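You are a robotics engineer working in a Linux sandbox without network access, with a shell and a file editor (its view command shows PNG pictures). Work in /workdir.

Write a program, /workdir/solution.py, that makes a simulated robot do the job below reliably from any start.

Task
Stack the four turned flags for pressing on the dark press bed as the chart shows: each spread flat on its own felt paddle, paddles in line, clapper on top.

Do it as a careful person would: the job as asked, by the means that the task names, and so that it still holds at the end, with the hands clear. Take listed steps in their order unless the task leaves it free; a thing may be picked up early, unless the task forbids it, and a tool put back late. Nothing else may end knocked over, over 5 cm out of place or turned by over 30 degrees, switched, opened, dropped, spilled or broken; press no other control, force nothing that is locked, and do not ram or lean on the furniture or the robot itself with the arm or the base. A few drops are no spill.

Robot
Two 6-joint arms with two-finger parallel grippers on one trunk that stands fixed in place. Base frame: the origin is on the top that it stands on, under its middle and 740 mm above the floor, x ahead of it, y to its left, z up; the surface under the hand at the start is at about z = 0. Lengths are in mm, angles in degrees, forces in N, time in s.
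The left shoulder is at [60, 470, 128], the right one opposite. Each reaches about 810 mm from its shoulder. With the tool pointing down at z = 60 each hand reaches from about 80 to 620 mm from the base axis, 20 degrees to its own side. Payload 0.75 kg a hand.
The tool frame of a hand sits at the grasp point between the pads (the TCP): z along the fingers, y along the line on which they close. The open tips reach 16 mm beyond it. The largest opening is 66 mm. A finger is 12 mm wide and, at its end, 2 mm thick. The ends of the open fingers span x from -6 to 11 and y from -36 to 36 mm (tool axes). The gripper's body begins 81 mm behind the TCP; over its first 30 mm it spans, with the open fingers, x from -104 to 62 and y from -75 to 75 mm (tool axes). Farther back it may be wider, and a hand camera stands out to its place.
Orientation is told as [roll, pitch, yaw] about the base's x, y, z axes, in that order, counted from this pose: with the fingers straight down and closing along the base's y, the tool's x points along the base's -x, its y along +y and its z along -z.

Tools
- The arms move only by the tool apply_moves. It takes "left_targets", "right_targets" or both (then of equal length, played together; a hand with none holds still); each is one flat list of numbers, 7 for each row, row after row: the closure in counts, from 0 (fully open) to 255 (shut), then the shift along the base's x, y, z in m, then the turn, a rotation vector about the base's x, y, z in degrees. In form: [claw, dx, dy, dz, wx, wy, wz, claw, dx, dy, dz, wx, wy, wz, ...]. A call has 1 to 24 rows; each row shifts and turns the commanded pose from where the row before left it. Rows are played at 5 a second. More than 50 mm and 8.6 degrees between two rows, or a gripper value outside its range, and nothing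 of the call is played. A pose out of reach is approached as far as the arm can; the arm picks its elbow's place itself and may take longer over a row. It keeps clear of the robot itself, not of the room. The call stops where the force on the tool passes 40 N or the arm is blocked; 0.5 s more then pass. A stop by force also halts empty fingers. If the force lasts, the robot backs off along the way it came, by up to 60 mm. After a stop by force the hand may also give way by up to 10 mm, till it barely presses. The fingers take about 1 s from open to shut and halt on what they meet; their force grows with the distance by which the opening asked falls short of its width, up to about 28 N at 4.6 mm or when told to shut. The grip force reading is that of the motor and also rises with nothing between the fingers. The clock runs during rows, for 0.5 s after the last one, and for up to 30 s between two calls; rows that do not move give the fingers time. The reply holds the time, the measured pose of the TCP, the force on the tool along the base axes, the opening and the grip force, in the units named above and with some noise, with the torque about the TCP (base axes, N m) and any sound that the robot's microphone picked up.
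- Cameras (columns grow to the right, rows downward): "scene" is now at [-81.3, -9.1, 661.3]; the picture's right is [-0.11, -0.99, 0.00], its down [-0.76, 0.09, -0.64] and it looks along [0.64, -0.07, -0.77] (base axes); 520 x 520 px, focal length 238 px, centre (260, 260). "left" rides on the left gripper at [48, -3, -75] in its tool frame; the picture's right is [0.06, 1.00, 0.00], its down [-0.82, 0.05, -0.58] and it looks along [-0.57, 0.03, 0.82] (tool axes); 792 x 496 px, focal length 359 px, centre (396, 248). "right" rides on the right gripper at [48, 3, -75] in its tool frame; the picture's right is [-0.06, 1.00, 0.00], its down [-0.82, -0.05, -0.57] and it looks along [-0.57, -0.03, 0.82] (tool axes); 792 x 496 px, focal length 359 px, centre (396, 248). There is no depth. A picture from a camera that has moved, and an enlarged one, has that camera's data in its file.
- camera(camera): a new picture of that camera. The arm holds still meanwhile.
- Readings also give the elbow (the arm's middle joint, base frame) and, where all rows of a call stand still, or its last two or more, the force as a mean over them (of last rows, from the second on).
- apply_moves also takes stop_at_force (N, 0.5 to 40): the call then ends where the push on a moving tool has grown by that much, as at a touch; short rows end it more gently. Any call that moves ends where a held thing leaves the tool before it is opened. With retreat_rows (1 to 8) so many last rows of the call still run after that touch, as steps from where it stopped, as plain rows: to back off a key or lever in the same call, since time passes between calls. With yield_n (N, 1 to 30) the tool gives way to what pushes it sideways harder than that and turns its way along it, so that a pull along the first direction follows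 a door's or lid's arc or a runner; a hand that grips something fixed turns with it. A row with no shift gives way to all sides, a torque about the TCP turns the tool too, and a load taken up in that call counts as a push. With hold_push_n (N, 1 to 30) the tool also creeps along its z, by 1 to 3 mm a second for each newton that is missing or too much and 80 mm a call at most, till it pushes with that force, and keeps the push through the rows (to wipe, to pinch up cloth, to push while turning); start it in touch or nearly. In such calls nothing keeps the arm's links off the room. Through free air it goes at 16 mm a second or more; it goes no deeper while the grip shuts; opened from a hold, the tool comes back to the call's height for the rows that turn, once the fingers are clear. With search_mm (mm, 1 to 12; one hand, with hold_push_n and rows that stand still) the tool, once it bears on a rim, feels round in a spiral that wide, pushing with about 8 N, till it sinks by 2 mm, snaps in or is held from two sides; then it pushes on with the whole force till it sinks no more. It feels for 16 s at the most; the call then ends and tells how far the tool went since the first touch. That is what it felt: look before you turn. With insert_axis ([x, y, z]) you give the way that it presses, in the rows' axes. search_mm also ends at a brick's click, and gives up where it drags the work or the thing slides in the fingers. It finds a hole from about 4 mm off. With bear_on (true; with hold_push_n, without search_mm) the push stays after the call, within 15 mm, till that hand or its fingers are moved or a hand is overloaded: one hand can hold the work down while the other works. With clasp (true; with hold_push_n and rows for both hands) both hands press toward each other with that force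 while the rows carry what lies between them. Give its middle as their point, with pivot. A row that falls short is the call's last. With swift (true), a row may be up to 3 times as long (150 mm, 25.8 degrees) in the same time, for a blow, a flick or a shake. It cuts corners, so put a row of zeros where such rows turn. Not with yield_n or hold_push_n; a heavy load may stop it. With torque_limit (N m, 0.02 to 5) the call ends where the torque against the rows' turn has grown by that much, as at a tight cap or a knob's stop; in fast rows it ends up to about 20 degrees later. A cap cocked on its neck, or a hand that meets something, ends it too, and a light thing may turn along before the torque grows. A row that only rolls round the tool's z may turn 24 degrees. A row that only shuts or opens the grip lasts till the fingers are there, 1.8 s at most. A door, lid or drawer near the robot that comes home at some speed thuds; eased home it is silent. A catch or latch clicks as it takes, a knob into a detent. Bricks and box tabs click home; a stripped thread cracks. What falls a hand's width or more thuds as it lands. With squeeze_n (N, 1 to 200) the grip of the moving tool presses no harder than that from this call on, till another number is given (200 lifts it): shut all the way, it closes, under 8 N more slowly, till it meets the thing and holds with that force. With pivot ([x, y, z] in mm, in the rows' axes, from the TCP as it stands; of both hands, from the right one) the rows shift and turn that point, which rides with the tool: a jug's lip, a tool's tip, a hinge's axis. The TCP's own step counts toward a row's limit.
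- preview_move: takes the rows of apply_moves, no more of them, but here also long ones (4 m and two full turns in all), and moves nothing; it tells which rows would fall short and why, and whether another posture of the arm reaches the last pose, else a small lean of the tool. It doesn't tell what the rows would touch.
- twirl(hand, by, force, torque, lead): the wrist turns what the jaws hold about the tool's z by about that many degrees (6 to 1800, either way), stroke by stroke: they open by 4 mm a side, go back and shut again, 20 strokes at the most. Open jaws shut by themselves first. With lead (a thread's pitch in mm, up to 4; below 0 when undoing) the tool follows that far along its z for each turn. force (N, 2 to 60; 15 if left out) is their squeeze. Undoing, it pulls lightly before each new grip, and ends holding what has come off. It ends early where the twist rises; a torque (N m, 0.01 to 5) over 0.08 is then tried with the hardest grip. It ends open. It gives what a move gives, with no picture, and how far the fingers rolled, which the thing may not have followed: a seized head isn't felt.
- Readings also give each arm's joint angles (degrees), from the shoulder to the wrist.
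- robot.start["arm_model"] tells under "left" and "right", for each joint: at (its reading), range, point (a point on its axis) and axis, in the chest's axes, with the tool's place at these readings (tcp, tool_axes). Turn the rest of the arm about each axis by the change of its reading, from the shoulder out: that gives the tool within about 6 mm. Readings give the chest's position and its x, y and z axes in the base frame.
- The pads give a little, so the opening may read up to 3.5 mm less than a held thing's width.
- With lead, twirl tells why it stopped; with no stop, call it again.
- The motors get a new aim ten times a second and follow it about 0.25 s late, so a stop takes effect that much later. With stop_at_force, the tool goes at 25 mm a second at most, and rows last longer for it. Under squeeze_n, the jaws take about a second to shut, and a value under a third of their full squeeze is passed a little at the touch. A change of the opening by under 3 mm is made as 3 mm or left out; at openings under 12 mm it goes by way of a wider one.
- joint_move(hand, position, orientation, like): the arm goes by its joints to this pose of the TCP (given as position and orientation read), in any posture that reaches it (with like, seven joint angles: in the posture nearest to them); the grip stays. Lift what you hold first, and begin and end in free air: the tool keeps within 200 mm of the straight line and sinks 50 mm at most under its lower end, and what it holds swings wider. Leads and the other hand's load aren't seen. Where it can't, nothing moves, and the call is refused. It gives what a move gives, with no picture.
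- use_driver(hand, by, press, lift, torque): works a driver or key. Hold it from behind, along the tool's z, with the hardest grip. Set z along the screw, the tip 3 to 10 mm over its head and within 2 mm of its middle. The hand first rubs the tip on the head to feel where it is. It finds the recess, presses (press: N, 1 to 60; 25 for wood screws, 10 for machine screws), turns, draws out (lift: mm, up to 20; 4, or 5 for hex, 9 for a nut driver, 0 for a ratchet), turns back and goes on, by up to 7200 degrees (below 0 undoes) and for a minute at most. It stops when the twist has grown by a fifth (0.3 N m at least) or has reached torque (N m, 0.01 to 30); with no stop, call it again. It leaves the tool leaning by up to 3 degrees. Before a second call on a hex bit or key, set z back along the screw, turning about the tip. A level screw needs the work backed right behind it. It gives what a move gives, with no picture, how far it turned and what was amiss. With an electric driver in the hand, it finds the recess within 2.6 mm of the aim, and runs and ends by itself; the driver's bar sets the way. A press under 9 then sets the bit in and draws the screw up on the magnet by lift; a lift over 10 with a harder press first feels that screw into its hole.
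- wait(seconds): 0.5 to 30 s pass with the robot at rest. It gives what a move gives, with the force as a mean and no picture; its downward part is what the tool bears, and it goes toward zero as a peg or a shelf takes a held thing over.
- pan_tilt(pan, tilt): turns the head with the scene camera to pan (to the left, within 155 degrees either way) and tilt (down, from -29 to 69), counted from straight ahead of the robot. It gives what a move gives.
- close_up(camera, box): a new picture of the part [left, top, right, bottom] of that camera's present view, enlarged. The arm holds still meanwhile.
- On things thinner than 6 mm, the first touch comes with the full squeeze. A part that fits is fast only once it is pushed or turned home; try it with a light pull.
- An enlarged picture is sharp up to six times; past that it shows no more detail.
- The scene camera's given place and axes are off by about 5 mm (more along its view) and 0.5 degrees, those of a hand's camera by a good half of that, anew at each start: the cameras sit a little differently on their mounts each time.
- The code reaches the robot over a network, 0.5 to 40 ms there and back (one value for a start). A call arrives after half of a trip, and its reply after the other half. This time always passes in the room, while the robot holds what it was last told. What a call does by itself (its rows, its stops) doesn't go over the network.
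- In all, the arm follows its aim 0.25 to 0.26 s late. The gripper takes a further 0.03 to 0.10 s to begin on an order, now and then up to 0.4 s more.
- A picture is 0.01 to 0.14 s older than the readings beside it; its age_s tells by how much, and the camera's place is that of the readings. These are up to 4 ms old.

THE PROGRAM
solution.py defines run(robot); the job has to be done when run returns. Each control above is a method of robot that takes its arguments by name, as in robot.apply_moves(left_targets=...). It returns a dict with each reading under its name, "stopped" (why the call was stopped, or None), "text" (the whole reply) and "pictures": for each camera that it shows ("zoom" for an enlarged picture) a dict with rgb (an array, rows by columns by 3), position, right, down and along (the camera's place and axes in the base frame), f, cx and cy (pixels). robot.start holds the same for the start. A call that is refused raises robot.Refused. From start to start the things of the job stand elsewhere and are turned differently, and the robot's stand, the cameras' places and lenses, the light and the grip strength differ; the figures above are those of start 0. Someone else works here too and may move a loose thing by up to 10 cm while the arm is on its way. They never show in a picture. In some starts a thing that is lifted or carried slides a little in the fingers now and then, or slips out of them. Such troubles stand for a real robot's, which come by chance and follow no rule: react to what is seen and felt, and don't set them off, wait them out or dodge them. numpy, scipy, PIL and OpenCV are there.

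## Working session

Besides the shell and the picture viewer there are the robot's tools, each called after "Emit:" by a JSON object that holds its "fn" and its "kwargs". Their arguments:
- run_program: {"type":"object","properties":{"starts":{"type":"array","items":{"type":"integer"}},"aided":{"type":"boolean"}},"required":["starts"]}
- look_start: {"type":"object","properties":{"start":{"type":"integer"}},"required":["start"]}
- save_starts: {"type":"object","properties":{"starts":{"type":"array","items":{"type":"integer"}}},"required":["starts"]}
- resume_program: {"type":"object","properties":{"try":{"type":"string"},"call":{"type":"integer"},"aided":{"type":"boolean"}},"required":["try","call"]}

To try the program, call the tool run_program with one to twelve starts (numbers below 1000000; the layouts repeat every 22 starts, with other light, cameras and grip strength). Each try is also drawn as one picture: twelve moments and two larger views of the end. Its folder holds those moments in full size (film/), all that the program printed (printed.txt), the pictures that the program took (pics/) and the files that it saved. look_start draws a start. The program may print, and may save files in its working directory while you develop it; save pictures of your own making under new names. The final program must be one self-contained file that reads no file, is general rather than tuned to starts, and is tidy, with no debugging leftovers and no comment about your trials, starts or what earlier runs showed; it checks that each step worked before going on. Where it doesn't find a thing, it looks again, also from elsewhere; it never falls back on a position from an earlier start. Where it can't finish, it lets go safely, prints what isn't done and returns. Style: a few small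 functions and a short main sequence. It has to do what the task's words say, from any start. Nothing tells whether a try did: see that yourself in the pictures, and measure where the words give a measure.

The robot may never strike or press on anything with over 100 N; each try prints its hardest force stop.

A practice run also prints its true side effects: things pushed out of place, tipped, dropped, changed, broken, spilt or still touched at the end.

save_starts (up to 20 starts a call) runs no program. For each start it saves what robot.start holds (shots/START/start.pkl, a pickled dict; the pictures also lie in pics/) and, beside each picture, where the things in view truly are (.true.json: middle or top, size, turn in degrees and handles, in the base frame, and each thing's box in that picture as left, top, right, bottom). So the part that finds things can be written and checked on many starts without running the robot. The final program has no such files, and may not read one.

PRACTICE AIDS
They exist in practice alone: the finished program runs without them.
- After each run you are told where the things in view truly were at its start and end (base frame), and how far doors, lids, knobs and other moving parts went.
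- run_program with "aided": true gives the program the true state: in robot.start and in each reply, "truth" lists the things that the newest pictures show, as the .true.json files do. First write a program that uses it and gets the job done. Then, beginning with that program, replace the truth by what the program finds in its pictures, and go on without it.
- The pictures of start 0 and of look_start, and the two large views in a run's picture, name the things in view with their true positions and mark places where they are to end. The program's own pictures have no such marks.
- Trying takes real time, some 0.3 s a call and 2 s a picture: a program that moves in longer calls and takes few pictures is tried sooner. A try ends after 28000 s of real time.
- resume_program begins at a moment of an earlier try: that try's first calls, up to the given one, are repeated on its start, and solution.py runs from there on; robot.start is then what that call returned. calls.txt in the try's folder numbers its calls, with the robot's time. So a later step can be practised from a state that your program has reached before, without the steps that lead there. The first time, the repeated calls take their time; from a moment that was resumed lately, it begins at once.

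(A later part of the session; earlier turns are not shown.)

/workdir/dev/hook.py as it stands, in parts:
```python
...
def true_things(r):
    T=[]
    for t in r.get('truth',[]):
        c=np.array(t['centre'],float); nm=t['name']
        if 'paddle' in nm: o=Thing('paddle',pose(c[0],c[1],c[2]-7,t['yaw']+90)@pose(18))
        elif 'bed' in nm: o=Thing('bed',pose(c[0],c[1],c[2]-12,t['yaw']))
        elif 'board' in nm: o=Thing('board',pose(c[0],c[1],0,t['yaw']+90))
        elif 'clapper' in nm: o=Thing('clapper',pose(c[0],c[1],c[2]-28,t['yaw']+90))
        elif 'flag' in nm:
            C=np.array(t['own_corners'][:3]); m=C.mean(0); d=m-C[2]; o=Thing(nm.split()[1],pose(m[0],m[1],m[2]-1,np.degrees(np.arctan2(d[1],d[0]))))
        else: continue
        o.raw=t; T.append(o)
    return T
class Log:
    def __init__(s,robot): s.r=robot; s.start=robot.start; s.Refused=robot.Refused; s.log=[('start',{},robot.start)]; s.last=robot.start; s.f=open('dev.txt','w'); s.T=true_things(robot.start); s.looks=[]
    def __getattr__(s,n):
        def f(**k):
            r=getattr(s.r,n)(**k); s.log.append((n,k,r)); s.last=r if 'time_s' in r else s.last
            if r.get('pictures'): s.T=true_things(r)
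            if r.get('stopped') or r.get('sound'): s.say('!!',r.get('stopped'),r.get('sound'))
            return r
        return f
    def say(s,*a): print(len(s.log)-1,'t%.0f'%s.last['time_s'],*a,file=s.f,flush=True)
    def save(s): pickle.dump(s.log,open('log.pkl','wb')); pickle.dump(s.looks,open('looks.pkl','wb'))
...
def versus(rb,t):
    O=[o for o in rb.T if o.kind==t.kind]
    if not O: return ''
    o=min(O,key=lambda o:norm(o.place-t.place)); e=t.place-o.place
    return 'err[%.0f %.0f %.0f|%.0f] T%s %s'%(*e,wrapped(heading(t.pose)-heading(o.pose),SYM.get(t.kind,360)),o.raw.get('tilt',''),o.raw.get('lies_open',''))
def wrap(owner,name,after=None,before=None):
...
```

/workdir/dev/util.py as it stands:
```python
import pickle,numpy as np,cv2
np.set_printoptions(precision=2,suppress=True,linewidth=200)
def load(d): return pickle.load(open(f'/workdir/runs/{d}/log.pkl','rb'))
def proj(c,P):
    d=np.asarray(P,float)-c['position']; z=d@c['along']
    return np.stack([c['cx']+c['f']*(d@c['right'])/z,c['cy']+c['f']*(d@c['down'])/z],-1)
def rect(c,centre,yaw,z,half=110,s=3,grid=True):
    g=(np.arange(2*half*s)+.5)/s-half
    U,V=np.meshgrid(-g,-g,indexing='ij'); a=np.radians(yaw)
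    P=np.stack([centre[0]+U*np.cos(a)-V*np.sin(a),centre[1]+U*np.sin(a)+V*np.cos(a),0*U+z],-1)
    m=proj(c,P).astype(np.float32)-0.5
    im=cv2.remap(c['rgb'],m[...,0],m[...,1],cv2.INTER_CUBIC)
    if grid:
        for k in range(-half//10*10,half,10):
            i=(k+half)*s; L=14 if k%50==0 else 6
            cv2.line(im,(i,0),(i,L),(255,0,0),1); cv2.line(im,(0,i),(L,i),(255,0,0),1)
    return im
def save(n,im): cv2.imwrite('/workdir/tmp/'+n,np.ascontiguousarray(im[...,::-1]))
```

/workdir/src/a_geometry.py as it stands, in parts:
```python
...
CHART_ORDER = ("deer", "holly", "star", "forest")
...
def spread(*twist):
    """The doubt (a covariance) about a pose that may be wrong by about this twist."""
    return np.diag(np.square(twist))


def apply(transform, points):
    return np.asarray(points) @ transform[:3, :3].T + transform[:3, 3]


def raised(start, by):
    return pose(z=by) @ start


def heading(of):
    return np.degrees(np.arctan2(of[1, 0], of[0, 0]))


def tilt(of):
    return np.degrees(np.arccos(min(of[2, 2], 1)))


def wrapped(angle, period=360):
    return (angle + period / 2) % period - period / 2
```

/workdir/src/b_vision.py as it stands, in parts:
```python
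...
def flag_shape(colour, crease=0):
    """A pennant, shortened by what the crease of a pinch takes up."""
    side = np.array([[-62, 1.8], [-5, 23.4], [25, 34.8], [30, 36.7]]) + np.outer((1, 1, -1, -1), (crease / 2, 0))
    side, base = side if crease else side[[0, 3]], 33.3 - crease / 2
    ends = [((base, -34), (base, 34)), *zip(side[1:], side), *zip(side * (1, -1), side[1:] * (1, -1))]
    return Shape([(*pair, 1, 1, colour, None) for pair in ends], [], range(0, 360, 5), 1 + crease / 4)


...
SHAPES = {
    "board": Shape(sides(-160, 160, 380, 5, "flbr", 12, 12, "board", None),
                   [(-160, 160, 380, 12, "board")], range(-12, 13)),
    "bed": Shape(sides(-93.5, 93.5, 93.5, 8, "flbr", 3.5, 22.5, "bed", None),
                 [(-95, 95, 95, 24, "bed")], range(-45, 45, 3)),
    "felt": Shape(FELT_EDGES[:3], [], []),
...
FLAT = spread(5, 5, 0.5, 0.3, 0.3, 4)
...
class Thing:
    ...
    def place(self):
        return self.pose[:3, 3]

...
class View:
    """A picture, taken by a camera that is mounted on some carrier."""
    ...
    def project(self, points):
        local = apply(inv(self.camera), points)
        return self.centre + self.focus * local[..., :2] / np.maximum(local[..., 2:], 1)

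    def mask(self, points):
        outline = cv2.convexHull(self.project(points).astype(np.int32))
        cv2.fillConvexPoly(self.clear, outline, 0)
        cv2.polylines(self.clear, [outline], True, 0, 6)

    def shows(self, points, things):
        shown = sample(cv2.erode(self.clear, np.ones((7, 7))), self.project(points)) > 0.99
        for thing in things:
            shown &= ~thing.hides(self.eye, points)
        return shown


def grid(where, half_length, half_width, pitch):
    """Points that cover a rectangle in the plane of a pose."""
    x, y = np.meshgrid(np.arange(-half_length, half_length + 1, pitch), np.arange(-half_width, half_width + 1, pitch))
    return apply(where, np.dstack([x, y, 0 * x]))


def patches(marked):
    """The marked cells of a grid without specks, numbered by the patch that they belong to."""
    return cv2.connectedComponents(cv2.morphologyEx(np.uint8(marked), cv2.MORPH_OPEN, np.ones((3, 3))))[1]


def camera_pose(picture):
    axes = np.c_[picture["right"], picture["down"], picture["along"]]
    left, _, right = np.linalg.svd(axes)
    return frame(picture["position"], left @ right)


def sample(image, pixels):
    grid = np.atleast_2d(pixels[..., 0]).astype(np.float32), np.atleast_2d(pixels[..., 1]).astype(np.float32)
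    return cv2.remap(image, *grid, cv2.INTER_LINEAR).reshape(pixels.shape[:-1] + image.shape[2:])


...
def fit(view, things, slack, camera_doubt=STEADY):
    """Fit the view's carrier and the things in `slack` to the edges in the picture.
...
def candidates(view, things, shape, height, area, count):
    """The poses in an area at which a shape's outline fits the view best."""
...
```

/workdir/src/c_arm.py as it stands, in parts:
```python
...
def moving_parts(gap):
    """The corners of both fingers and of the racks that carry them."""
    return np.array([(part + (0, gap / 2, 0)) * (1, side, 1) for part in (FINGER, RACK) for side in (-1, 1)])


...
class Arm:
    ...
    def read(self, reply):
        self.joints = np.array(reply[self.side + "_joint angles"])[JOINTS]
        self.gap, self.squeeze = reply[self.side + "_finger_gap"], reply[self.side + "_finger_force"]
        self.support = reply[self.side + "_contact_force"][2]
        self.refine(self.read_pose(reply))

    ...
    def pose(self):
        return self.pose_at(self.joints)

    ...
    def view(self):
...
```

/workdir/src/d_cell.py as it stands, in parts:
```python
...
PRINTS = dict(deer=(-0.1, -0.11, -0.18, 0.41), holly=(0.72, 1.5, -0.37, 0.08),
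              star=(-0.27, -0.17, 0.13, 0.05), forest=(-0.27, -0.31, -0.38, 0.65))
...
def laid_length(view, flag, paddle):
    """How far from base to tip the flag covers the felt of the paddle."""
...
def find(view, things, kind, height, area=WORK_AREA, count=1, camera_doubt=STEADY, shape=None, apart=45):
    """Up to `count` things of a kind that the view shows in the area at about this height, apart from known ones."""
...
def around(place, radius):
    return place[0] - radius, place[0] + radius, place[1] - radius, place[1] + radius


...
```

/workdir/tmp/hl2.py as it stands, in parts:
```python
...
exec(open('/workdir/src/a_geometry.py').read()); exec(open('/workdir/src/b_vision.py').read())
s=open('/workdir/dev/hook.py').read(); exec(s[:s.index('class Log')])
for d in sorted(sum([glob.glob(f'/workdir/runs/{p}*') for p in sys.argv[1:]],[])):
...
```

View /workdir/tmp/a.png

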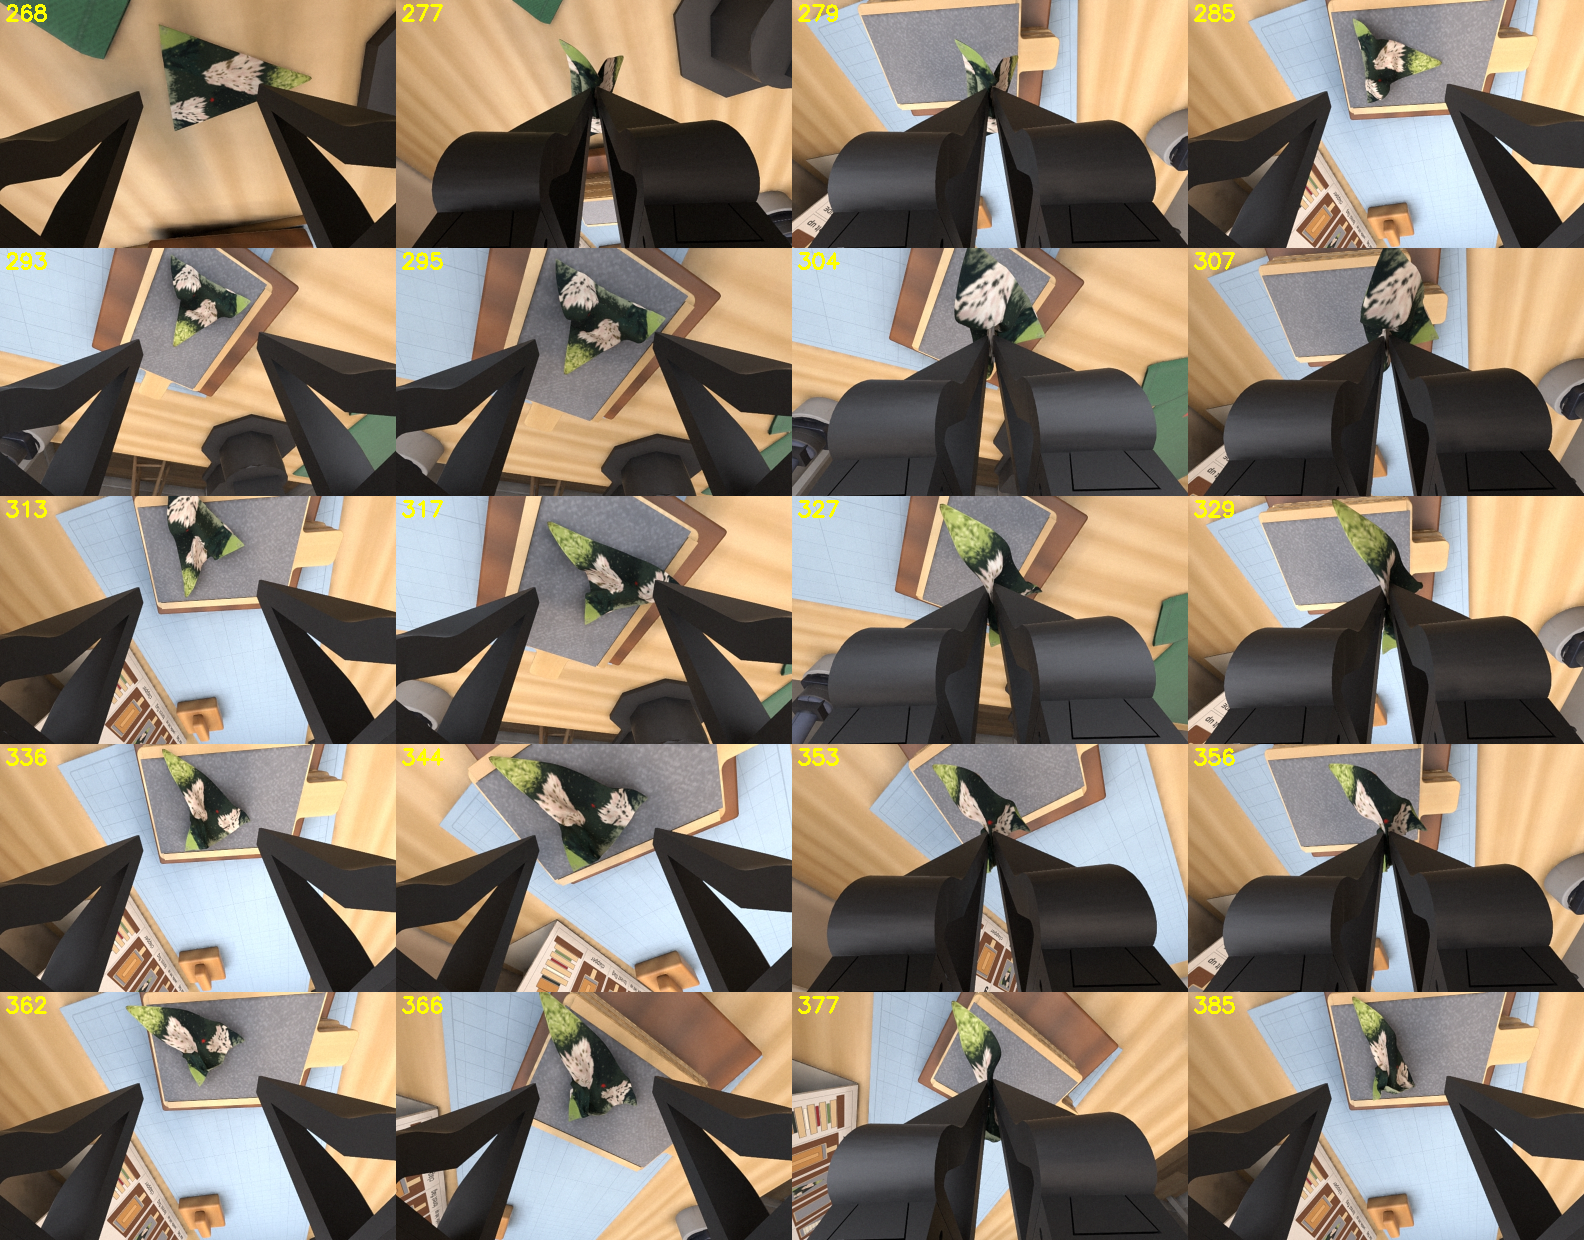

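```bash
cd /workdir && cat tmp/gl.py; cat tmp/show.py; ls runs/*/looks.pkl | wc -l; ls runs/*/looks.pkl | sed 's/runs.//; s/_.*//' | uniq -c | tr '\n' ' '; du -sh runs; df -h /workdir | tail -1; head -5 runs/054_start6105/calls.txt; ls runs/054_start6105
```

```text
import sys,glob,re,numpy as np
for d in sorted(sum([glob.glob(f'/workdir/runs/{p}*') for p in sys.argv[1:]],[])):
    out=[]; cur=None
    for l in open(d+'/dev.txt'):
        w=l.split()
        if len(w)<4: continue
        if w[2]=='move_flag': cur=[w[4][0],'P' if float(w[7].split('|')[0])>20 else '','?','?']
        elif w[2]=='smooth': cur=[w[3][0],'S','','']; skip=2
        elif cur and w[2]=='press': cur[3]='%.0f'%float(w[-1][:-1])
        elif cur and w[2]=='hold': cur[2]=w[4]
        elif cur and w[2]=='RES' and cur[2]!='?':
            if cur[1]=='S' and skip: skip-=1; continue
            C=np.array(eval(l[l.index('[['):l.index(']]')+2]),float); m=(C[0]+C[1])/2
            out.append('%s%s g%s F%s %.0f(%.0f)'%(*cur,np.linalg.norm(m-C[2]),m[0])); cur=None
    print(d[15:].replace('_start',':'),' | '.join(out))
# usage: show.py run cols scale call...
exec(open('/workdir/tmp/common.py').read())
import pickle
run_,cols,sc=sys.argv[1],int(sys.argv[2]),float(sys.argv[3]); L=load(run_); K={k['call']:k for k in pickle.load(open(f'/workdir/runs/{run_}/looks.pkl','rb'))}; ims=[]
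for c in sys.argv[4:]:
    raw=c.endswith('r'); c=int(c.strip('r')); P=list(L[c][2]['pictures'].values())[0]; im=P['rgb'].copy()
    if c in K and not raw:
        k=K[c]; v=View(P,k['carrier'],k['mount'])
        for f in moving_parts(k['gap']): v.mask(apply(k['carrier'],f))
        T=[Thing(a,b) for a,b,_,_ in k['things']]
        for t,(_,_,m,s) in zip(T,k['things']): t.matched,t.shown=m,s
        im=draw(v,im,T); cv2.drawContours(im,cv2.findContours(np.uint8(v.clear),cv2.RETR_LIST,cv2.CHAIN_APPROX_SIMPLE)[0],-1,(0,255,0),1)
    im=cv2.resize(im,(int(792*sc),int(496*sc)),interpolation=cv2.INTER_AREA); cv2.putText(im,str(c),(5,20),0,.7,(255,255,0),2); ims.append(im)
ims+=[ims[0]*0]*(-len(ims)%cols)
save('a.png',np.vstack([np.hstack(ims[i:i+cols]) for i in range(0,len(ims),cols)]))
111
      1 014       1 015       1 016       1 017       1 018       1 019       1 020       1 021       3 022       8 023       4 024       1 025       1 031       6 032       4 033       4 034       6 035       6 036       8 037       6 038       4 039       4 040       4 041       1 042       1 043       1 049       6 050       8 051       1 052      12 053       4 055 14G	runs
/dev/vda        252G   16G   66G  20% /
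1 3.7 s apply_moves
2 4.5 s apply_moves
3 6.2 s apply_moves
4 7.4 s pan_tilt
5 7.4 s camera
calls.txt
film
film.png
pics
printed.txt
solution.py
```

```bash
cd /workdir && cat tmp/common.py | head -40; cat > tmp/ds.py <<'E'
exec(open('/workdir/tmp/common.py').read())
import pickle,glob
h=open('/workdir/dev/hook.py').read(); exec(h[h.index('SYM='):h.index('class Log')])
D=[]
for d in sorted(glob.glob('/workdir/runs/0[3-5]*/looks.pkl')):
    run_=d.split('/')[3]
    if run_<'033': continue
    try: L=load(run_); K=pickle.load(open(d,'rb'))
    except Exception as e: print(run_,e); continue
    for k in K:
        if k['target'] is None or k['gap']<60: continue
        kind,p,_,_=k['things'][k['target']]
        if kind not in PRINTS or p[2,3]<30: continue
        r=L[k['call']][2]; T=true_things(r); O=[t for t in T if t.kind==kind]; P=[t for t in T if t.kind=='paddle']
        if not O or not P: continue
        o=O[0]; P=min(P,key=lambda t:norm(t.place-o.place+(0,0,13)))
        prev=[L[c][0] for c in range(k['call']-1,k['call'])]
        D.append(dict(k,run=run_,pic=list(r['pictures'].values())[0],C=apply(inv(P.pose),o.raw['own_corners'][:3]),open=o.raw['lies_open'],kind=kind))
pickle.dump(D,open('/workdir/tmp/ds.pkl','wb')); print(len(D))
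E
time python3 tmp/ds.py
```

```text
import sys,time,glob; sys.path.insert(0,'/workdir/dev')
from util import load,save
for f in ('a_geometry','b_vision','c_arm'): exec(open(f'/workdir/src/{f}.py').read())
np.set_printoptions(precision=1,suppress=True,linewidth=200)
def truth(L,upto=None):
    T={}
    for n,k,r in L[:upto]:
        for t in r.get('truth',[]):
            c=np.array(t['centre'],float); nm=t['name']
            if 'paddle' in nm: T[nm,round(c[1]/10)]=Thing('paddle',pose(c[0],c[1],c[2]-7,t['yaw']+90)@pose(18))
            elif 'bed' in nm: T[nm]=Thing('bed',pose(c[0],c[1],c[2]-12,t['yaw']))
            elif 'board' in nm: T[nm]=Thing('board',pose(c[0],c[1],0,t['yaw']+90))
            elif 'clapper' in nm: T[nm]=Thing('clapper',pose(c[0],c[1],c[2]-28,t['yaw']+90))
            elif 'flag' in nm:
                C=np.array(t['own_corners'][:3]); m=C.mean(0); d=m-C[2]; T[nm]=Thing(nm.split()[1],pose(m[0],m[1],0,np.degrees(np.arctan2(d[1],d[0]))))
    return list(T.values())
def mosaic(L):
    Z=[r['pictures']['zoom'] for n,k,r in L if n=='close_up'][:3]
    return dict(Z[0],rgb=np.hstack([z['rgb'] for z in Z]))
def draw(view,rgb,things):
    im=rgb.copy()
    for t in things:
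        for u,v in view.project(outline(view,t,things)[:,:3]): cv2.circle(im,(int(u*8),int(v*8)),9,(255,0,255) if t.confirmed else (255,0,0),-1,cv2.LINE_AA,3)
    return im
SYM=dict(bed=90,clapper=180,board=180)
def cmp(t,T):
    o=min([o for o in T if o.kind==t.kind],key=lambda o:norm(o.place-t.place)); return np.r_[t.place-o.place,wrapped(heading(t.pose)-heading(o.pose),SYM.get(t.kind,360)),tilt(t.pose)]
RUNS=['012_start0']+['013_start%d'%i for i in (1,4,9,12,14,16,19)]
exec(open('/workdir/src/d_cell.py').read()); exec(open('/workdir/src/e_task.py').read())
class Fake:
    def __init__(s,L): s.L=L; s.start=L[0][2]; s.z=[r for n,k,r in L if n=='close_up']
    def pan_tilt(s,**k): pass
    def camera(s,camera): return [r for n,k,r in s.L if n=='camera'][0] if camera=='scene' else s.pic
    def close_up(s,**k): return s.z.pop(0)
Cell.park=lambda s,a:None
439
real	0m11.909s
user	0m5.212s
sys	0m4.321s
```

```bash
cd /workdir && cat > tmp/bl.py <<'E'
exec(open('/workdir/tmp/common.py').read())
import pickle
D=pickle.load(open('/workdir/tmp/ds.pkl','rb'))
def setup(k):
    v=View(k['pic'],k['carrier'],k['mount'])
    for f in moving_parts(k['gap']): v.mask(apply(k['carrier'],f))
    T=[Thing(a,b) for a,b,_,_ in k['things']]; flag=T[k['target']]
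    pad=min([t for t in T if t.kind=='paddle'],key=lambda t:norm(t.place-flag.place+(0,0,11))+5*abs(t.place[2]-flag.place[2]+11))
    return v,flag,pad,T
def tl(k): C=k['C']; return norm((C[0]+C[1])/2-C[2])
E
cat > tmp/b1.py <<'E'
exec(open('/workdir/tmp/bl.py').read())
R=[]
for k in D:
    v,flag,pad,T=setup(k)
    if k['carrier'][2,3]-flag.place[2]<60: continue
    points = grid(raised(pad.pose, 11.5), 63, 40, 1)
    colours, shown = sample(v.colours, v.project(points)), v.shows(points, [])
    x, y, _ = np.moveaxis(apply(inv(flag.pose), points), -1, 0)
    out=shown & (abs(y) > 0.38 * x + 32); ins=shown&(abs(y)<0.38*x+18)&(x<20)
    if out.sum()<50 or ins.sum()<50: print('few',k['run'],k['call']); continue
    felt=np.median(colours[out],0); d=norm(colours-felt,axis=2)
    R.append((k['kind'],*np.percentile(d[out],(50,90,99)),*np.percentile(d[ins],(5,25,50)),laid_length(v,flag,pad)-tl(k),k['run'],k['call']))
np.set_printoptions(precision=2)
for kind in CHART_ORDER:
    A=np.array([r[1:8] for r in R if r[0]==kind]); print(kind,len(A)); print(np.percentile(A,(0,5,50,95,100),axis=0))
for r in sorted(R,key=lambda r:-abs(r[7]))[:12]: print(r[0],np.array(r[1:8]),r[8:])
E
python3 tmp/b1.py
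```

```text
few 038_start9 130
deer 111
[[  0.01   0.03   0.06   0.01   0.03   0.07 -36.64]
 [  0.02   0.05   0.07   0.11   0.24   0.36 -10.09]
 [  0.03   0.07   0.1    0.21   0.27   0.39  -1.91]
 [  0.06   2.13   2.19   0.24   0.32   0.45  14.6 ]
 [  0.07   2.16   2.2    0.75   1.97   2.14  22.12]]
holly 82
[[  0.02   0.03   0.06   0.02   0.04   0.05 -23.11]
 [  0.02   0.05   0.07   0.58   1.9    2.12  -2.75]
 [  0.02   0.06   0.1    0.67   1.99   2.14  -0.6 ]
 [  0.03   0.09   0.48   0.81   2.03   2.15   4.22]
 [  0.04   0.27   2.16   0.87   2.05   2.16   6.54]]
star 86
[[  0.02   0.04   0.07   0.02   0.03   0.04 -73.49]
 [  0.02   0.05   0.07   0.08   0.12   0.13 -24.27]
 [  0.03   0.07   0.1    0.2    0.23   0.24  -2.19]
 [  0.05   0.21   0.52   0.25   0.28   0.29  20.11]
 [  0.12   0.27   0.74   0.7    1.99   2.13  29.15]]
forest 83
[[  0.02   0.04   0.06   0.03   0.08   0.25 -13.84]
 [  0.02   0.05   0.08   0.04   0.23   0.28  -4.41]
 [  0.02   0.07   0.1    0.2    0.26   0.44  -1.81]
 [  0.03   0.1    0.3    0.23   0.29   0.47  16.42]
 [  0.05   2.13   2.19   0.23   0.3    1.89  28.64]]
star [  0.02   0.06   0.08   0.02   0.03   0.04 -73.49] ('039_start9', 143)
deer [  0.02   0.08   0.16   0.03   0.07   0.16 -36.64] ('050_start45', 125)
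star [  0.1    0.22   0.52   0.07   0.09   0.1  -29.26] ('049_start6', 152)
star [ 0.02  0.05  0.13  0.04  0.19  0.21 29.15] ('050_start46', 255)
forest [ 0.05  0.62  2.1   0.03  0.15  0.25 28.64] ('039_start12', 551)
star [  0.11   0.2    0.52   0.08   0.1    0.11 -28.59] ('049_start6', 220)
star [  0.12   0.2    0.53   0.08   0.1    0.11 -27.8 ] ('049_start6', 174)
deer [  0.03   0.24   0.54   0.01   0.03   0.07 -27.53] ('050_start45', 134)
deer [  0.01   0.03   0.12   0.16   0.31   0.42 -26.02] ('050_start45', 136)
star [ 0.02  0.06  0.09  0.1   0.21  0.22 25.28] ('050_start46', 234)
star [  0.1    0.21   0.52   0.07   0.09   0.1  -24.44] ('049_start6', 196)
star [  0.03   0.12   0.26   0.17   0.22   0.25 -23.77] ('049_start6', 127)
```

```bash
cd /workdir && cat > tmp/b2.py <<'E'
exec(open('/workdir/tmp/bl.py').read())
R=[]
for i,k in enumerate(D):
    v,flag,pad,T=setup(k)
    if k['carrier'][2,3]-flag.place[2]<60: continue
    s=[]
    for cr in (0,11,22):
        f=Thing(flag.kind,flag.pose,flag_shape(flag.kind,cr)); f.shape.give=2.5
        fit(v,[t for t in T if t is not flag]+[f],{f:FLAT}); v.carrier=k['carrier']; s.append(f.matched/max(f.shown,1))
    try: L=laid_length(v,flag,pad)
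    except Exception: L=0
    R.append((tl(k),L,*s,k['open'],i))
R=np.array(R); np.save('tmp/b2.npy',R)
np.set_printoptions(precision=2)
for lo,hi in((0,70),(70,76),(76,80),(80,84),(84,88),(88,92),(92,96),(96,110)):
    A=R[(R[:,0]>=lo)&(R[:,0]<hi)]; print(lo,hi,len(A),'blob>=80: %d'%(A[:,1]>=80).sum(),'share0',np.percentile(A[:,2],(5,50,95)),'share11',np.percentile(A[:,3],(5,50,95)),'share22',np.percentile(A[:,4],(5,50,95)))
for r in R[((R[:,0]>=83)&(R[:,1]<80))|((R[:,0]<79)&(R[:,1]>=80))]: k=D[int(r[-1])]; print(k['run'],k['call'],k['kind'],r[:-1])
E
python3 tmp/b2.py
```

```text
0 70 5 blob>=80: 0 share0 [0.31 0.52 0.84] share11 [0.43 0.62 0.71] share22 [0.43 0.48 0.65]
70 76 2 blob>=80: 0 share0 [0.33 0.42 0.51] share11 [0.39 0.42 0.45] share22 [0.48 0.59 0.7 ]
76 80 8 blob>=80: 0 share0 [0.21 0.45 0.51] share11 [0.19 0.47 0.6 ] share22 [0.19 0.67 0.91]
80 84 25 blob>=80: 25 share0 [0.44 0.55 0.6 ] share11 [0.51 0.67 0.85] share22 [0.66 0.76 0.88]
84 88 56 blob>=80: 55 share0 [0.42 0.53 0.67] share11 [0.59 0.76 0.91] share22 [0.57 0.73 0.84]
88 92 61 blob>=80: 57 share0 [0.4  0.53 0.65] share11 [0.59 0.77 0.92] share22 [0.47 0.65 0.79]
92 96 126 blob>=80: 121 share0 [0.47 0.66 0.79] share11 [0.55 0.79 0.92] share22 [0.42 0.55 0.69]
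96 110 80 blob>=80: 79 share0 [0.55 0.82 1.  ] share11 [0.48 0.71 0.85] share22 [0.4  0.55 0.69]
039_start9 143 star [99.57 26.07  0.18  0.11  0.1   1.  ]
049_start6 127 star [95.55 71.78  0.53  0.55  0.52  1.  ]
049_start6 152 star [93.97 64.72  0.44  0.54  0.55  0.96]
049_start6 174 star [93.97 66.17  0.43  0.58  0.49  0.96]
049_start6 196 star [93.97 69.53  0.49  0.59  0.53  0.97]
049_start6 220 star [93.48 64.89  0.47  0.47  0.52  0.93]
050_start45 76 deer [84.03 66.94  0.56  0.62  0.47  0.92]
050_start45 125 deer [91.9  55.26  0.26  0.38  0.23  0.93]
050_start45 134 deer [91.9  64.36  0.49  0.21  0.55  0.93]
050_start45 136 deer [91.9  65.87  0.41  0.59  0.55  0.93]
055_start1003 311 forest [89.24 75.4   0.46  0.58  0.65  1.  ]
```

```bash
cd /workdir && cat > tmp/b3.py <<'E'
exec(open('/workdir/tmp/bl.py').read())
sel=[('049_start6',127),('049_start6',152),('050_start45',76),('050_start45',136),('055_start1003',311),('039_start9',143),('050_start46',255),('039_start12',551)]
ims=[]
for k in D:
    if (k['run'],k['call']) in sel:
        v,flag,pad,T=setup(k)
        points = grid(raised(pad.pose, 11.5), 75, 55, 1)
        rgb=sample(k['pic']['rgb'],v.project(points)); colours, shown = sample(v.colours, v.project(points)), v.shows(points, [])
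        x, y, _ = np.moveaxis(apply(inv(flag.pose), points), -1, 0); px,py,_=np.moveaxis(apply(inv(pad.pose), points), -1, 0)
        felt=np.median(colours[shown & (abs(y) > 0.38 * x + 32)&(abs(px)<63)&(abs(py)<40)],0); d=norm(colours-felt,axis=2)*shown
        im=np.hstack([rgb,np.dstack([np.uint8((d/0.3).clip(0,1)*255)]*3)]); im=cv2.resize(im,None,fx=2,fy=2); cv2.putText(im,k['run'][:3]+k['run'][9:]+' %d'%k['call'],(5,20),0,.6,(255,0,0),2); ims.append(im)
save('a.png',np.vstack([np.hstack(ims[i:i+2]) for i in range(0,8,2)]))
E
python3 tmp/b3.py
```

```text
(no output)
```

View /workdir/tmp/a.png

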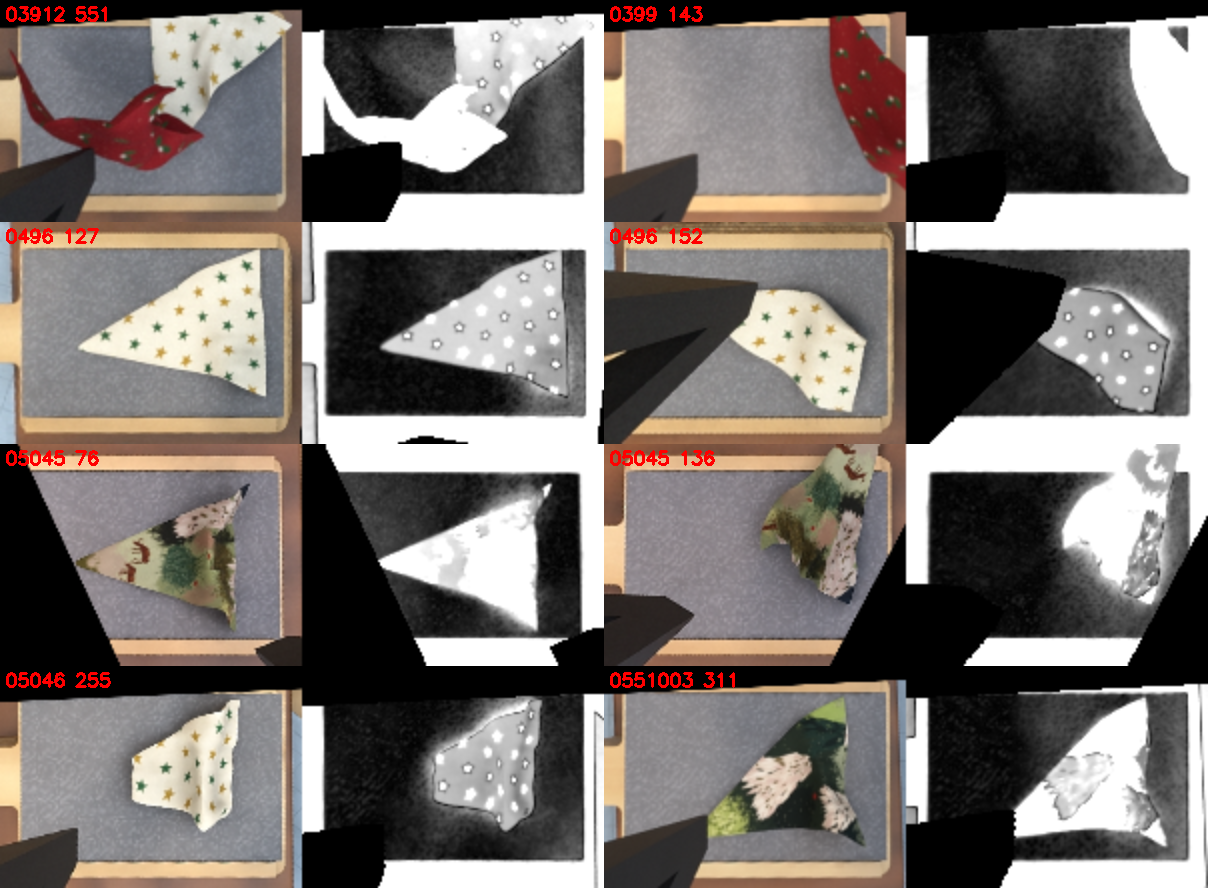

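```bash
cd /workdir && python3 tmp/gl.py 04 05 2>/dev/null | sed 's/ g[0-9.]* F[-0-9]*//g; s/ g F//g' | grep -E 'S|P' | cut -c1-260
```

```text
41:3 d 94(48) | h 88(52) | s 94(46) | f 90(42) | fP 89(46)
41:6 d 94(48) | dS 97(53) | h 95(46) | s 94(40) | sP 97(48) | f 94(51)
42:19 hP 94(46) | f 83(40) | fS 97(42)
```

```bash
cd /workdir && for p in 040 041 043 049 050 051 053 055; do python3 tmp/gl.py $p 2>/dev/null | sed 's/ g[0-9.]* F[-0-9]*//g; s/ g F//g' | grep -E 'S|P' | cut -c1-260; done; python3 tmp/gl.py 051 053 055 | sed 's/ F[-0-9]*//g' | cut -c1-200
```

```text
41:3 d 94(48) | h 88(52) | s 94(46) | f 90(42) | fP 89(46)
41:6 d 94(48) | dS 97(53) | h 95(46) | s 94(40) | sP 97(48) | f 94(51)
50:44 d 93(47) | h 87(46) | s 93(49) | f 84(42) | fS 89(38)
50:45 d 85(44) | dP 90(54) | h 83(39) | hS 97(42) | s 86(44) | f 85(41) | fS 94(46)
50:46 d 86(45) | dS 94(44) | h 96(47) | s 86(54) | sP 39(12)
50:49 d 87(52) | dS 96(55)
50:51 d 83(39) | dS 98(40) | h 83(42) | hS 96(42) | s 95(50) | f 85(42) | fS 96(41)
55:1003 d 91(52) | h 96(48) | s 96(50) | f 90(48) | fS 94(44)
55:6105 d 87(50) | h 95(50) | s 88(46) | f 76(53) | fS 84(60)
51:46 d g2.3 93(48) | h g8.5 89(46) | s g7.6 95(54) | f g7.7 86(46)
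51:49 d g2.3 90(46) | h g2.6 92(44) | s g2.9 93(42) | f g2.6 94(44)
51:50 d g6.7 87(61) | h g2.9 96(49) | s g2.9 94(48) | f g3.2 96(47)
51:52 d g6.4 94(52) | h g8.6 84(56) | s g8.0 93(52) | f g7.7 93(55)
51:53 d g2.2 90(50) | h g7.6 93(46) | s g7.6 92(49) | f g6.1 93(49)
51:54 d g7.8 94(49) | h g7.8 94(50) | s g6.4 83(42) | f g6.6 92(50)
51:55 d g2.6 87(46) | h g2.9 92(46) | s g2.6 93(49) | f g7.0 84(52)
51:56 d g8.0 83(44) | h g3.5 88(46) | s g2.4 92(50) | f g8.0 94(52)
53:57 d g7.6 94(48) | h g8.3 90(48) | s g7.6 94(48) | f g2.3 86(46)
53:58 d g2.8 85(42) | h g3.2 94(50) | s g6.4 92(48) | f g6.9 93(50)
53:59 d g7.8 87(46) | h g1.9 94(52) | s g7.4 89(44) | f g7.8 94(50)
53:60 d g2.3 84(46) | h g2.7 86(54) | s g2.7 90(44) | f g2.3 89(47)
53:61 d g2.5 90(48) | h g7.9 82(40) | s g2.2 93(50) | f g2.9 89(45)
53:62 d g7.5 84(42) | h g2.6 86(47) | s g7.5 94(51) | f g8.3 95(53)
53:63 d g2.4 90(48) | h g6.5 88(46) | s g7.1 92(49) | f g6.8 94(48)
53:66 d g8.3 90(52) | h g8.1 88(56) | s g8.3 89(54) | f g2.2 91(51)
53:67 d g2.2 100(54) | h g2.6 88(46) | s g2.9 93(47) | f g3.2 96(48)
53:69 d g2.5 89(45) | h g7.8 93(50) | s g7.1 93(51) | f g7.8 84(42)
53:70 d g8.2 94(46) | h g6.5 94(50) | s g6.8 91(49) | f g6.5 84(40)
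53:73 d g2.6 90(44) | h g7.1 87(42) | s g4.1 86(53) | f g3.4 89(43)
55:1003 d g2.9 91(52) | h g2.7 96(48) | s g2.9 96(50) | f g2.9 90(48) | fS g 94(44)
55:5088 d g7.8 95(50) | h g8.1 85(42) | s g6.7 93(50) | f g8.4 95(50)
55:6105 d g2.5 87(50) | h g6.5 95(50) | s g2.5 88(46) | f g6.8 76(53) | fS g 84(60)
55:8152 d g5.3 84(46)
```

```bash
cd /workdir && cat runs/054_start8152/pics/228_right.json | head -c 600; echo; cat > tmp/ds2.py <<'E'
# add flag landings from runs without a log: paddle pose by find(), flag assumed at its seat
exec(open('/workdir/tmp/common.py').read())
import pickle,json
D=[k for k in pickle.load(open('/workdir/tmp/ds.pkl','rb')) if not k['run'].startswith('054')]
for run_,kind,z,calls in (('054_start8152','star',62,(213,215,217,228,243,269,280)),('054_start6105','forest',75,(285,))):
    for c in calls:
        p=json.load(open(f'/workdir/runs/{run_}/pics/{c}_right.json')); p['rgb']=cv2.imread(f'/workdir/runs/{run_}/pics/{c}_right.png')[...,::-1].copy()
        mount=[k for k in D if k['side']=='right'][-1]['mount']; carrier=camera_pose(p)@inv(mount)
        v=View(p,carrier,mount)
        for f in moving_parts(66): v.mask(apply(carrier,f))
        best=None
        for dz in (0,-6,6,-12,12):
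          for s in candidates(v,[],SHAPES['paddle'],z+dz,around(carrier[:3,3],100),2):
            t=Thing('paddle',s); v.carrier=carrier; t.pose=fit(v,[t],{t:spread(5,5,6,4,4,4)})[2][t]
            if best is None or t.matched>best.matched: best=t
        if abs(wrapped(heading(best.pose)))>90: best.pose=best.pose@pose(yaw=180)
        print(run_,c,best.matched,best.shown,best.place,heading(best.pose),tilt(best.pose))
        D.append(dict(run=run_,call=c,side='right',carrier=carrier,mount=mount,gap=66,target=1,things=[('paddle',best.pose,0,0),(kind,best.pose@pose(13,z=10.7),0,0)],pic=p,C=np.array([[46,38,0],[46,-38,0],[-50,0,0.]]),open=-1,kind=kind))
pickle.dump(D,open('/workdir/tmp/ds.pkl','wb'))
E
python3 tmp/ds2.py
```

```text
{"position": [359.0, -289.6, 230.7], "right": [-0.997, 0.0711, 0.0331], "down": [0.0778, 0.8394, 0.5379], "along": [0.0104, 0.5388, -0.8424], "f": 359.4, "cx": 396.0, "cy": 248.0, "age_s": 0.021}
054_start8152 213 76 99 [ 320.6 -256.3   70.5] -2.584716573378781 6.211312161693798
054_start8152 215 79 98 [ 319.3 -254.9   68.7] -2.186635852996824 5.34861619873861
054_start8152 217 76 79 [ 321.1 -252.7   68.3] -2.307101896050832 5.444358992151614
054_start8152 228 81 95 [ 319.7 -254.4   68.9] -2.0724757293576204 5.396816844753409
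054_start8152 243 110 125 [ 321.6 -255.9   69.9] -1.5817994159666349 5.158027633229445
054_start8152 269 76 78 [ 322.  -252.4   68.6] -1.350000002030644 7.011394032971729
054_start8152 280 84 99 [ 319.8 -255.    68.7] -2.1130397880660534 5.1715550028430135
054_start6105 285 108 122 [ 328.  -239.8   77.3] -16.941039697444946 1.5711217353122011
```

```bash
cd /workdir && cat > tmp/b4.py <<'E'
exec(open('/workdir/tmp/bl.py').read())
def cover(view, flag, paddle):
    points = grid(raised(paddle.pose, 11.5), 63, 40, 1)
    colours, shown = sample(view.colours, view.project(points)), view.shows(points, [])
    x, y, _ = np.moveaxis(apply(inv(flag.pose), points), -1, 0)
    colours = colours - np.median(colours[shown & (abs(y) > 0.38 * x + 32)], 0)
    labels = patches(shown & ((norm(colours, axis=2) > 0.15) | (colours[..., 2] > BR)))
    return np.dstack([x,y,0*x])[labels == max(np.bincount(labels[labels > 0], minlength=1).argmax(), 1)]
def laid(view,flag,paddle):
    P=cover(view,flag,paddle)
    if len(P)<300: return flag.pose,0,len(P)
    middle=P.mean(0); dx,dy,_=middle-P[P[:,0]<P[:,0].min()+4].mean(0)
    axis=pose(*middle,np.degrees(np.arctan2(dy,dx))); x=apply(inv(axis),P)[:,0]
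    return flag.pose@axis@pose(np.percentile(x,95)-25.5),np.ptp(x),len(P)
BR=float(sys.argv[1]); R=[]
for i,k in enumerate(D):
    if k['run'][:3]<'040': continue
    v,flag,pad,T=setup(k); C=k['C']; m=(C[0]+C[1])/2; d=m-C[2]; th=np.degrees(np.arctan2(d[1],d[0]))
    if abs(th)>45 or abs(m[2]-12)>8 or abs(m[1])>25: continue
    old=flag.pose; flag.pose=pad.pose@pose(13,z=10.7)
    new,L,A=laid(v,flag,pad); row=[]
    for p in (old,new):
        q=inv(pad.pose)@p; row+=[*(apply(q,(27.8,0,0))-m)[:2],wrapped(heading(q)-th)]
    R.append((*row,L-tl(k),A,k['carrier'][2,3]-flag.place[2]<60,tl(k),i))
R=np.array(R)
for close in (0,1):
    A=R[R[:,8]==close]; print('close',close,len(A)); print(np.percentile(A[:,:8],(0,2,10,50,90,98,100),axis=0))
for r in R:
    k=D[int(r[-1])]
    if k['run'][:3]=='054' or abs(r[3])>7 or abs(r[4])>6 or abs(r[5])>10 or abs(r[6])>7 and not r[8]: print(k['run'],k['call'],k['kind'],r[:-1])
E
python3 tmp/b4.py 0.09
```

```text
close 0 159
[[ -36.5  -18.8 -111.3   -3.8   -6.4   -3.8   -5.8 2128. ]
 [ -10.2   -2.4   -2.7   -3.3   -3.5   -3.1   -4.6 2643.4]
 [  -5.8   -0.4   -0.3   -1.8   -1.9   -1.4   -3.6 2961. ]
 [  -1.5    1.4    1.2   -0.1    0.5    0.3   -1.5 3395. ]
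 [   1.9    3.6    2.6    2.1    2.5    1.9    2.  3720.4]
 [   3.4    7.4   14.     4.1    4.7    3.4    7.6 3846.2]
 [   7.3   27.8  116.8    8.6    8.5   14.7   34.2 4107. ]]
close 1 18
[[ -37.5  -19.  -112.4   -3.3   -6.3   -3.6  -13.8 2701. ]
 [ -37.2  -13.4  -74.7   -2.9   -5.4   -3.5  -11.5 2745.9]
 [ -17.6   -1.2   -1.1   -1.5   -2.4   -2.7   -4.8 2838.6]
 [  -1.2    2.8    2.     0.8    1.6    0.7    0.2 3064.5]
 [   1.4   10.4   10.2    3.6    3.3    2.3    4.7 3340.4]
 [   3.2   16.4   81.3   12.2    5.9    3.8   12.5 3906.5]
 [   3.8   19.1  117.5   16.6    7.     4.4   15.  4188. ]]
041_start3 190 star [   2.9    1.4    5.6    4.2    1.4    1.2    8.6 3680.     0.    94.4]
041_start6 211 star [   3.8    2.1    4.3   16.6    7.    -3.6   15.  4188.     1.    93.7]
050_start45 391 star [   3.     5.7    3.4    0.7    7.     4.3    4.8 2773.     0.    86.2]
050_start46 255 star [   7.3    6.4   23.9    8.6   -4.1   14.7   34.2 2356.     0.    26.6]
055_start1003 313 forest [  -1.7   -1.4   -0.5    0.2   -6.4   -3.1    8.1 3039.     0.    89.2]
055_start1003 315 forest [  -2.7   -0.7   -0.9    0.4   -6.3   -3.2    7.7 2975.     1.    89.2]
055_start8152 54 deer [   2.2    7.5    3.9    4.2    8.5    4.8    8.8 3001.     0.    83.6]
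```

```bash
cd /workdir && sed -i 's/if abs(th)>45 or abs(m\[2\]-12)>8 or/if abs(th)>45 or abs(m[2]-12)>12.5 or/' tmp/b4.py && for b in 0.08 0.10 0.12; do echo BR $b; python3 tmp/b4.py $b | grep -E '^0(54|41)'; done; sed -i "s/^sel=.*/sel=[('041_start6',211),('041_start3',190),('054_start8152',213),('054_start8152',228),('054_start8152',243),('054_start8152',280),('054_start6105',285),('055_start8152',54)]/" tmp/b3.py; python3 tmp/b3.py
```

```text
BR 0.08
041_start3 190 star [   2.9    1.4    5.6    4.2    1.4    1.2    8.6 3699.     0.    94.4]
041_start3 296 forest [   1.2    6.8    4.2    6.6    6.4    4.     7.5 3454.     0.    88. ]
041_start6 70 deer [   2.1    1.8    5.2    0.9   -1.7   -0.    -8.5 3532.     0.    93.4]
041_start6 211 star [   3.8    2.1    4.3   16.6    7.    -3.6   15.  4217.     1.    93.7]
054_start8152 213 star [  -5.2    0.     0.     4.    -0.2    1.2   -7.2 2899.     0.    96. ]
054_start8152 215 star [  -5.2   -0.     0.     5.8   -0.2    1.1   -5.3 3234.     0.    96. ]
054_start8152 217 star [  -5.2   -0.     0.    11.9    0.1    3.6   -2.1 3554.     1.    96. ]
054_start8152 228 star [  -5.2    0.     0.     1.7   -1.     1.    -2.3 3658.     0.    96. ]
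054_start8152 243 star [  -5.2   -0.     0.    -7.    -3.1   -0.    -3.  3468.     0.    96. ]
054_start8152 269 star [  -5.2   -0.     0.    -1.     3.3    1.6   -2.9 3344.     1.    96. ]
054_start8152 280 star [  -5.2    0.     0.    -4.6    2.2    0.5   -1.7 3690.     0.    96. ]
054_start6105 285 forest [  -5.2    0.     0.     1.3   -2.4   -3.2  -21.9 2579.     0.    96. ]
BR 0.10
041_start3 296 forest [   1.2    6.8    4.2    6.2    6.3    3.9    7.5 3431.     0.    88. ]
041_start6 70 deer [   2.1    1.8    5.2    0.9   -1.7   -0.    -8.5 3532.     0.    93.4]
041_start6 211 star [   3.8    2.1    4.3   16.6    7.1   -3.6   15.  4153.     1.    93.7]
054_start8152 213 star [ -5.2   0.    0.   -5.2   0.    0.  -96.   29.    0.   96. ]
054_start8152 215 star [  -5.2   -0.     0.     3.4    2.6    3.   -29.  1469.     0.    96. ]
054_start8152 217 star [  -5.2   -0.     0.    12.1    1.9    7.2  -12.9 3442.     1.    96. ]
054_start8152 228 star [  -5.2    0.     0.     1.6   -1.2    1.    -3.3 3509.     0.    96. ]
054_start8152 243 star [ -5.2  -0.    0.   -5.2  -0.    0.  -96.   12.    0.   96. ]
054_start8152 269 star [  -5.2   -0.     0.    -1.3    3.1    1.5   -4.  3258.     1.    96. ]
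054_start8152 280 star [  -5.2    0.     0.    -4.7    2.1    0.5   -1.7 3578.     0.    96. ]
054_start6105 285 forest [  -5.2    0.     0.     1.3   -2.4   -3.3  -21.9 2577.     0.    96. ]
BR 0.12
041_start3 296 forest [   1.2    6.8    4.2    6.2    6.2    3.9    7.5 3428.     0.    88. ]
041_start6 70 deer [   2.1    1.8    5.2    0.9   -1.7   -0.    -8.5 3532.     0.    93.4]
041_start6 211 star [   3.8    2.1    4.3   17.     6.6   -3.9   14.8 4075.     1.    93.7]
054_start8152 213 star [ -5.2   0.    0.   -5.2   0.    0.  -96.   29.    0.   96. ]
054_start8152 215 star [ -5.2  -0.    0.   -5.2  -0.    0.  -96.   26.    0.   96. ]
054_start8152 217 star [  -5.2   -0.     0.    12.3    1.5    6.8  -12.9 3163.     1.    96. ]
054_start8152 228 star [ -5.2   0.    0.   -5.2   0.    0.  -96.   18.    0.   96. ]
054_start8152 243 star [ -5.2  -0.    0.   -5.2  -0.    0.  -96.   12.    0.   96. ]
054_start8152 269 star [  -5.2   -0.     0.    -1.3    3.5    2.    -3.7 2774.     1.    96. ]
054_start8152 280 star [  -5.2    0.     0.    -5.     1.9    0.3   -2.8 3291.     0.    96. ]
054_start6105 285 forest [  -5.2    0.     0.     1.2   -2.5   -3.3  -21.9 2571.     0.    96. ]
```

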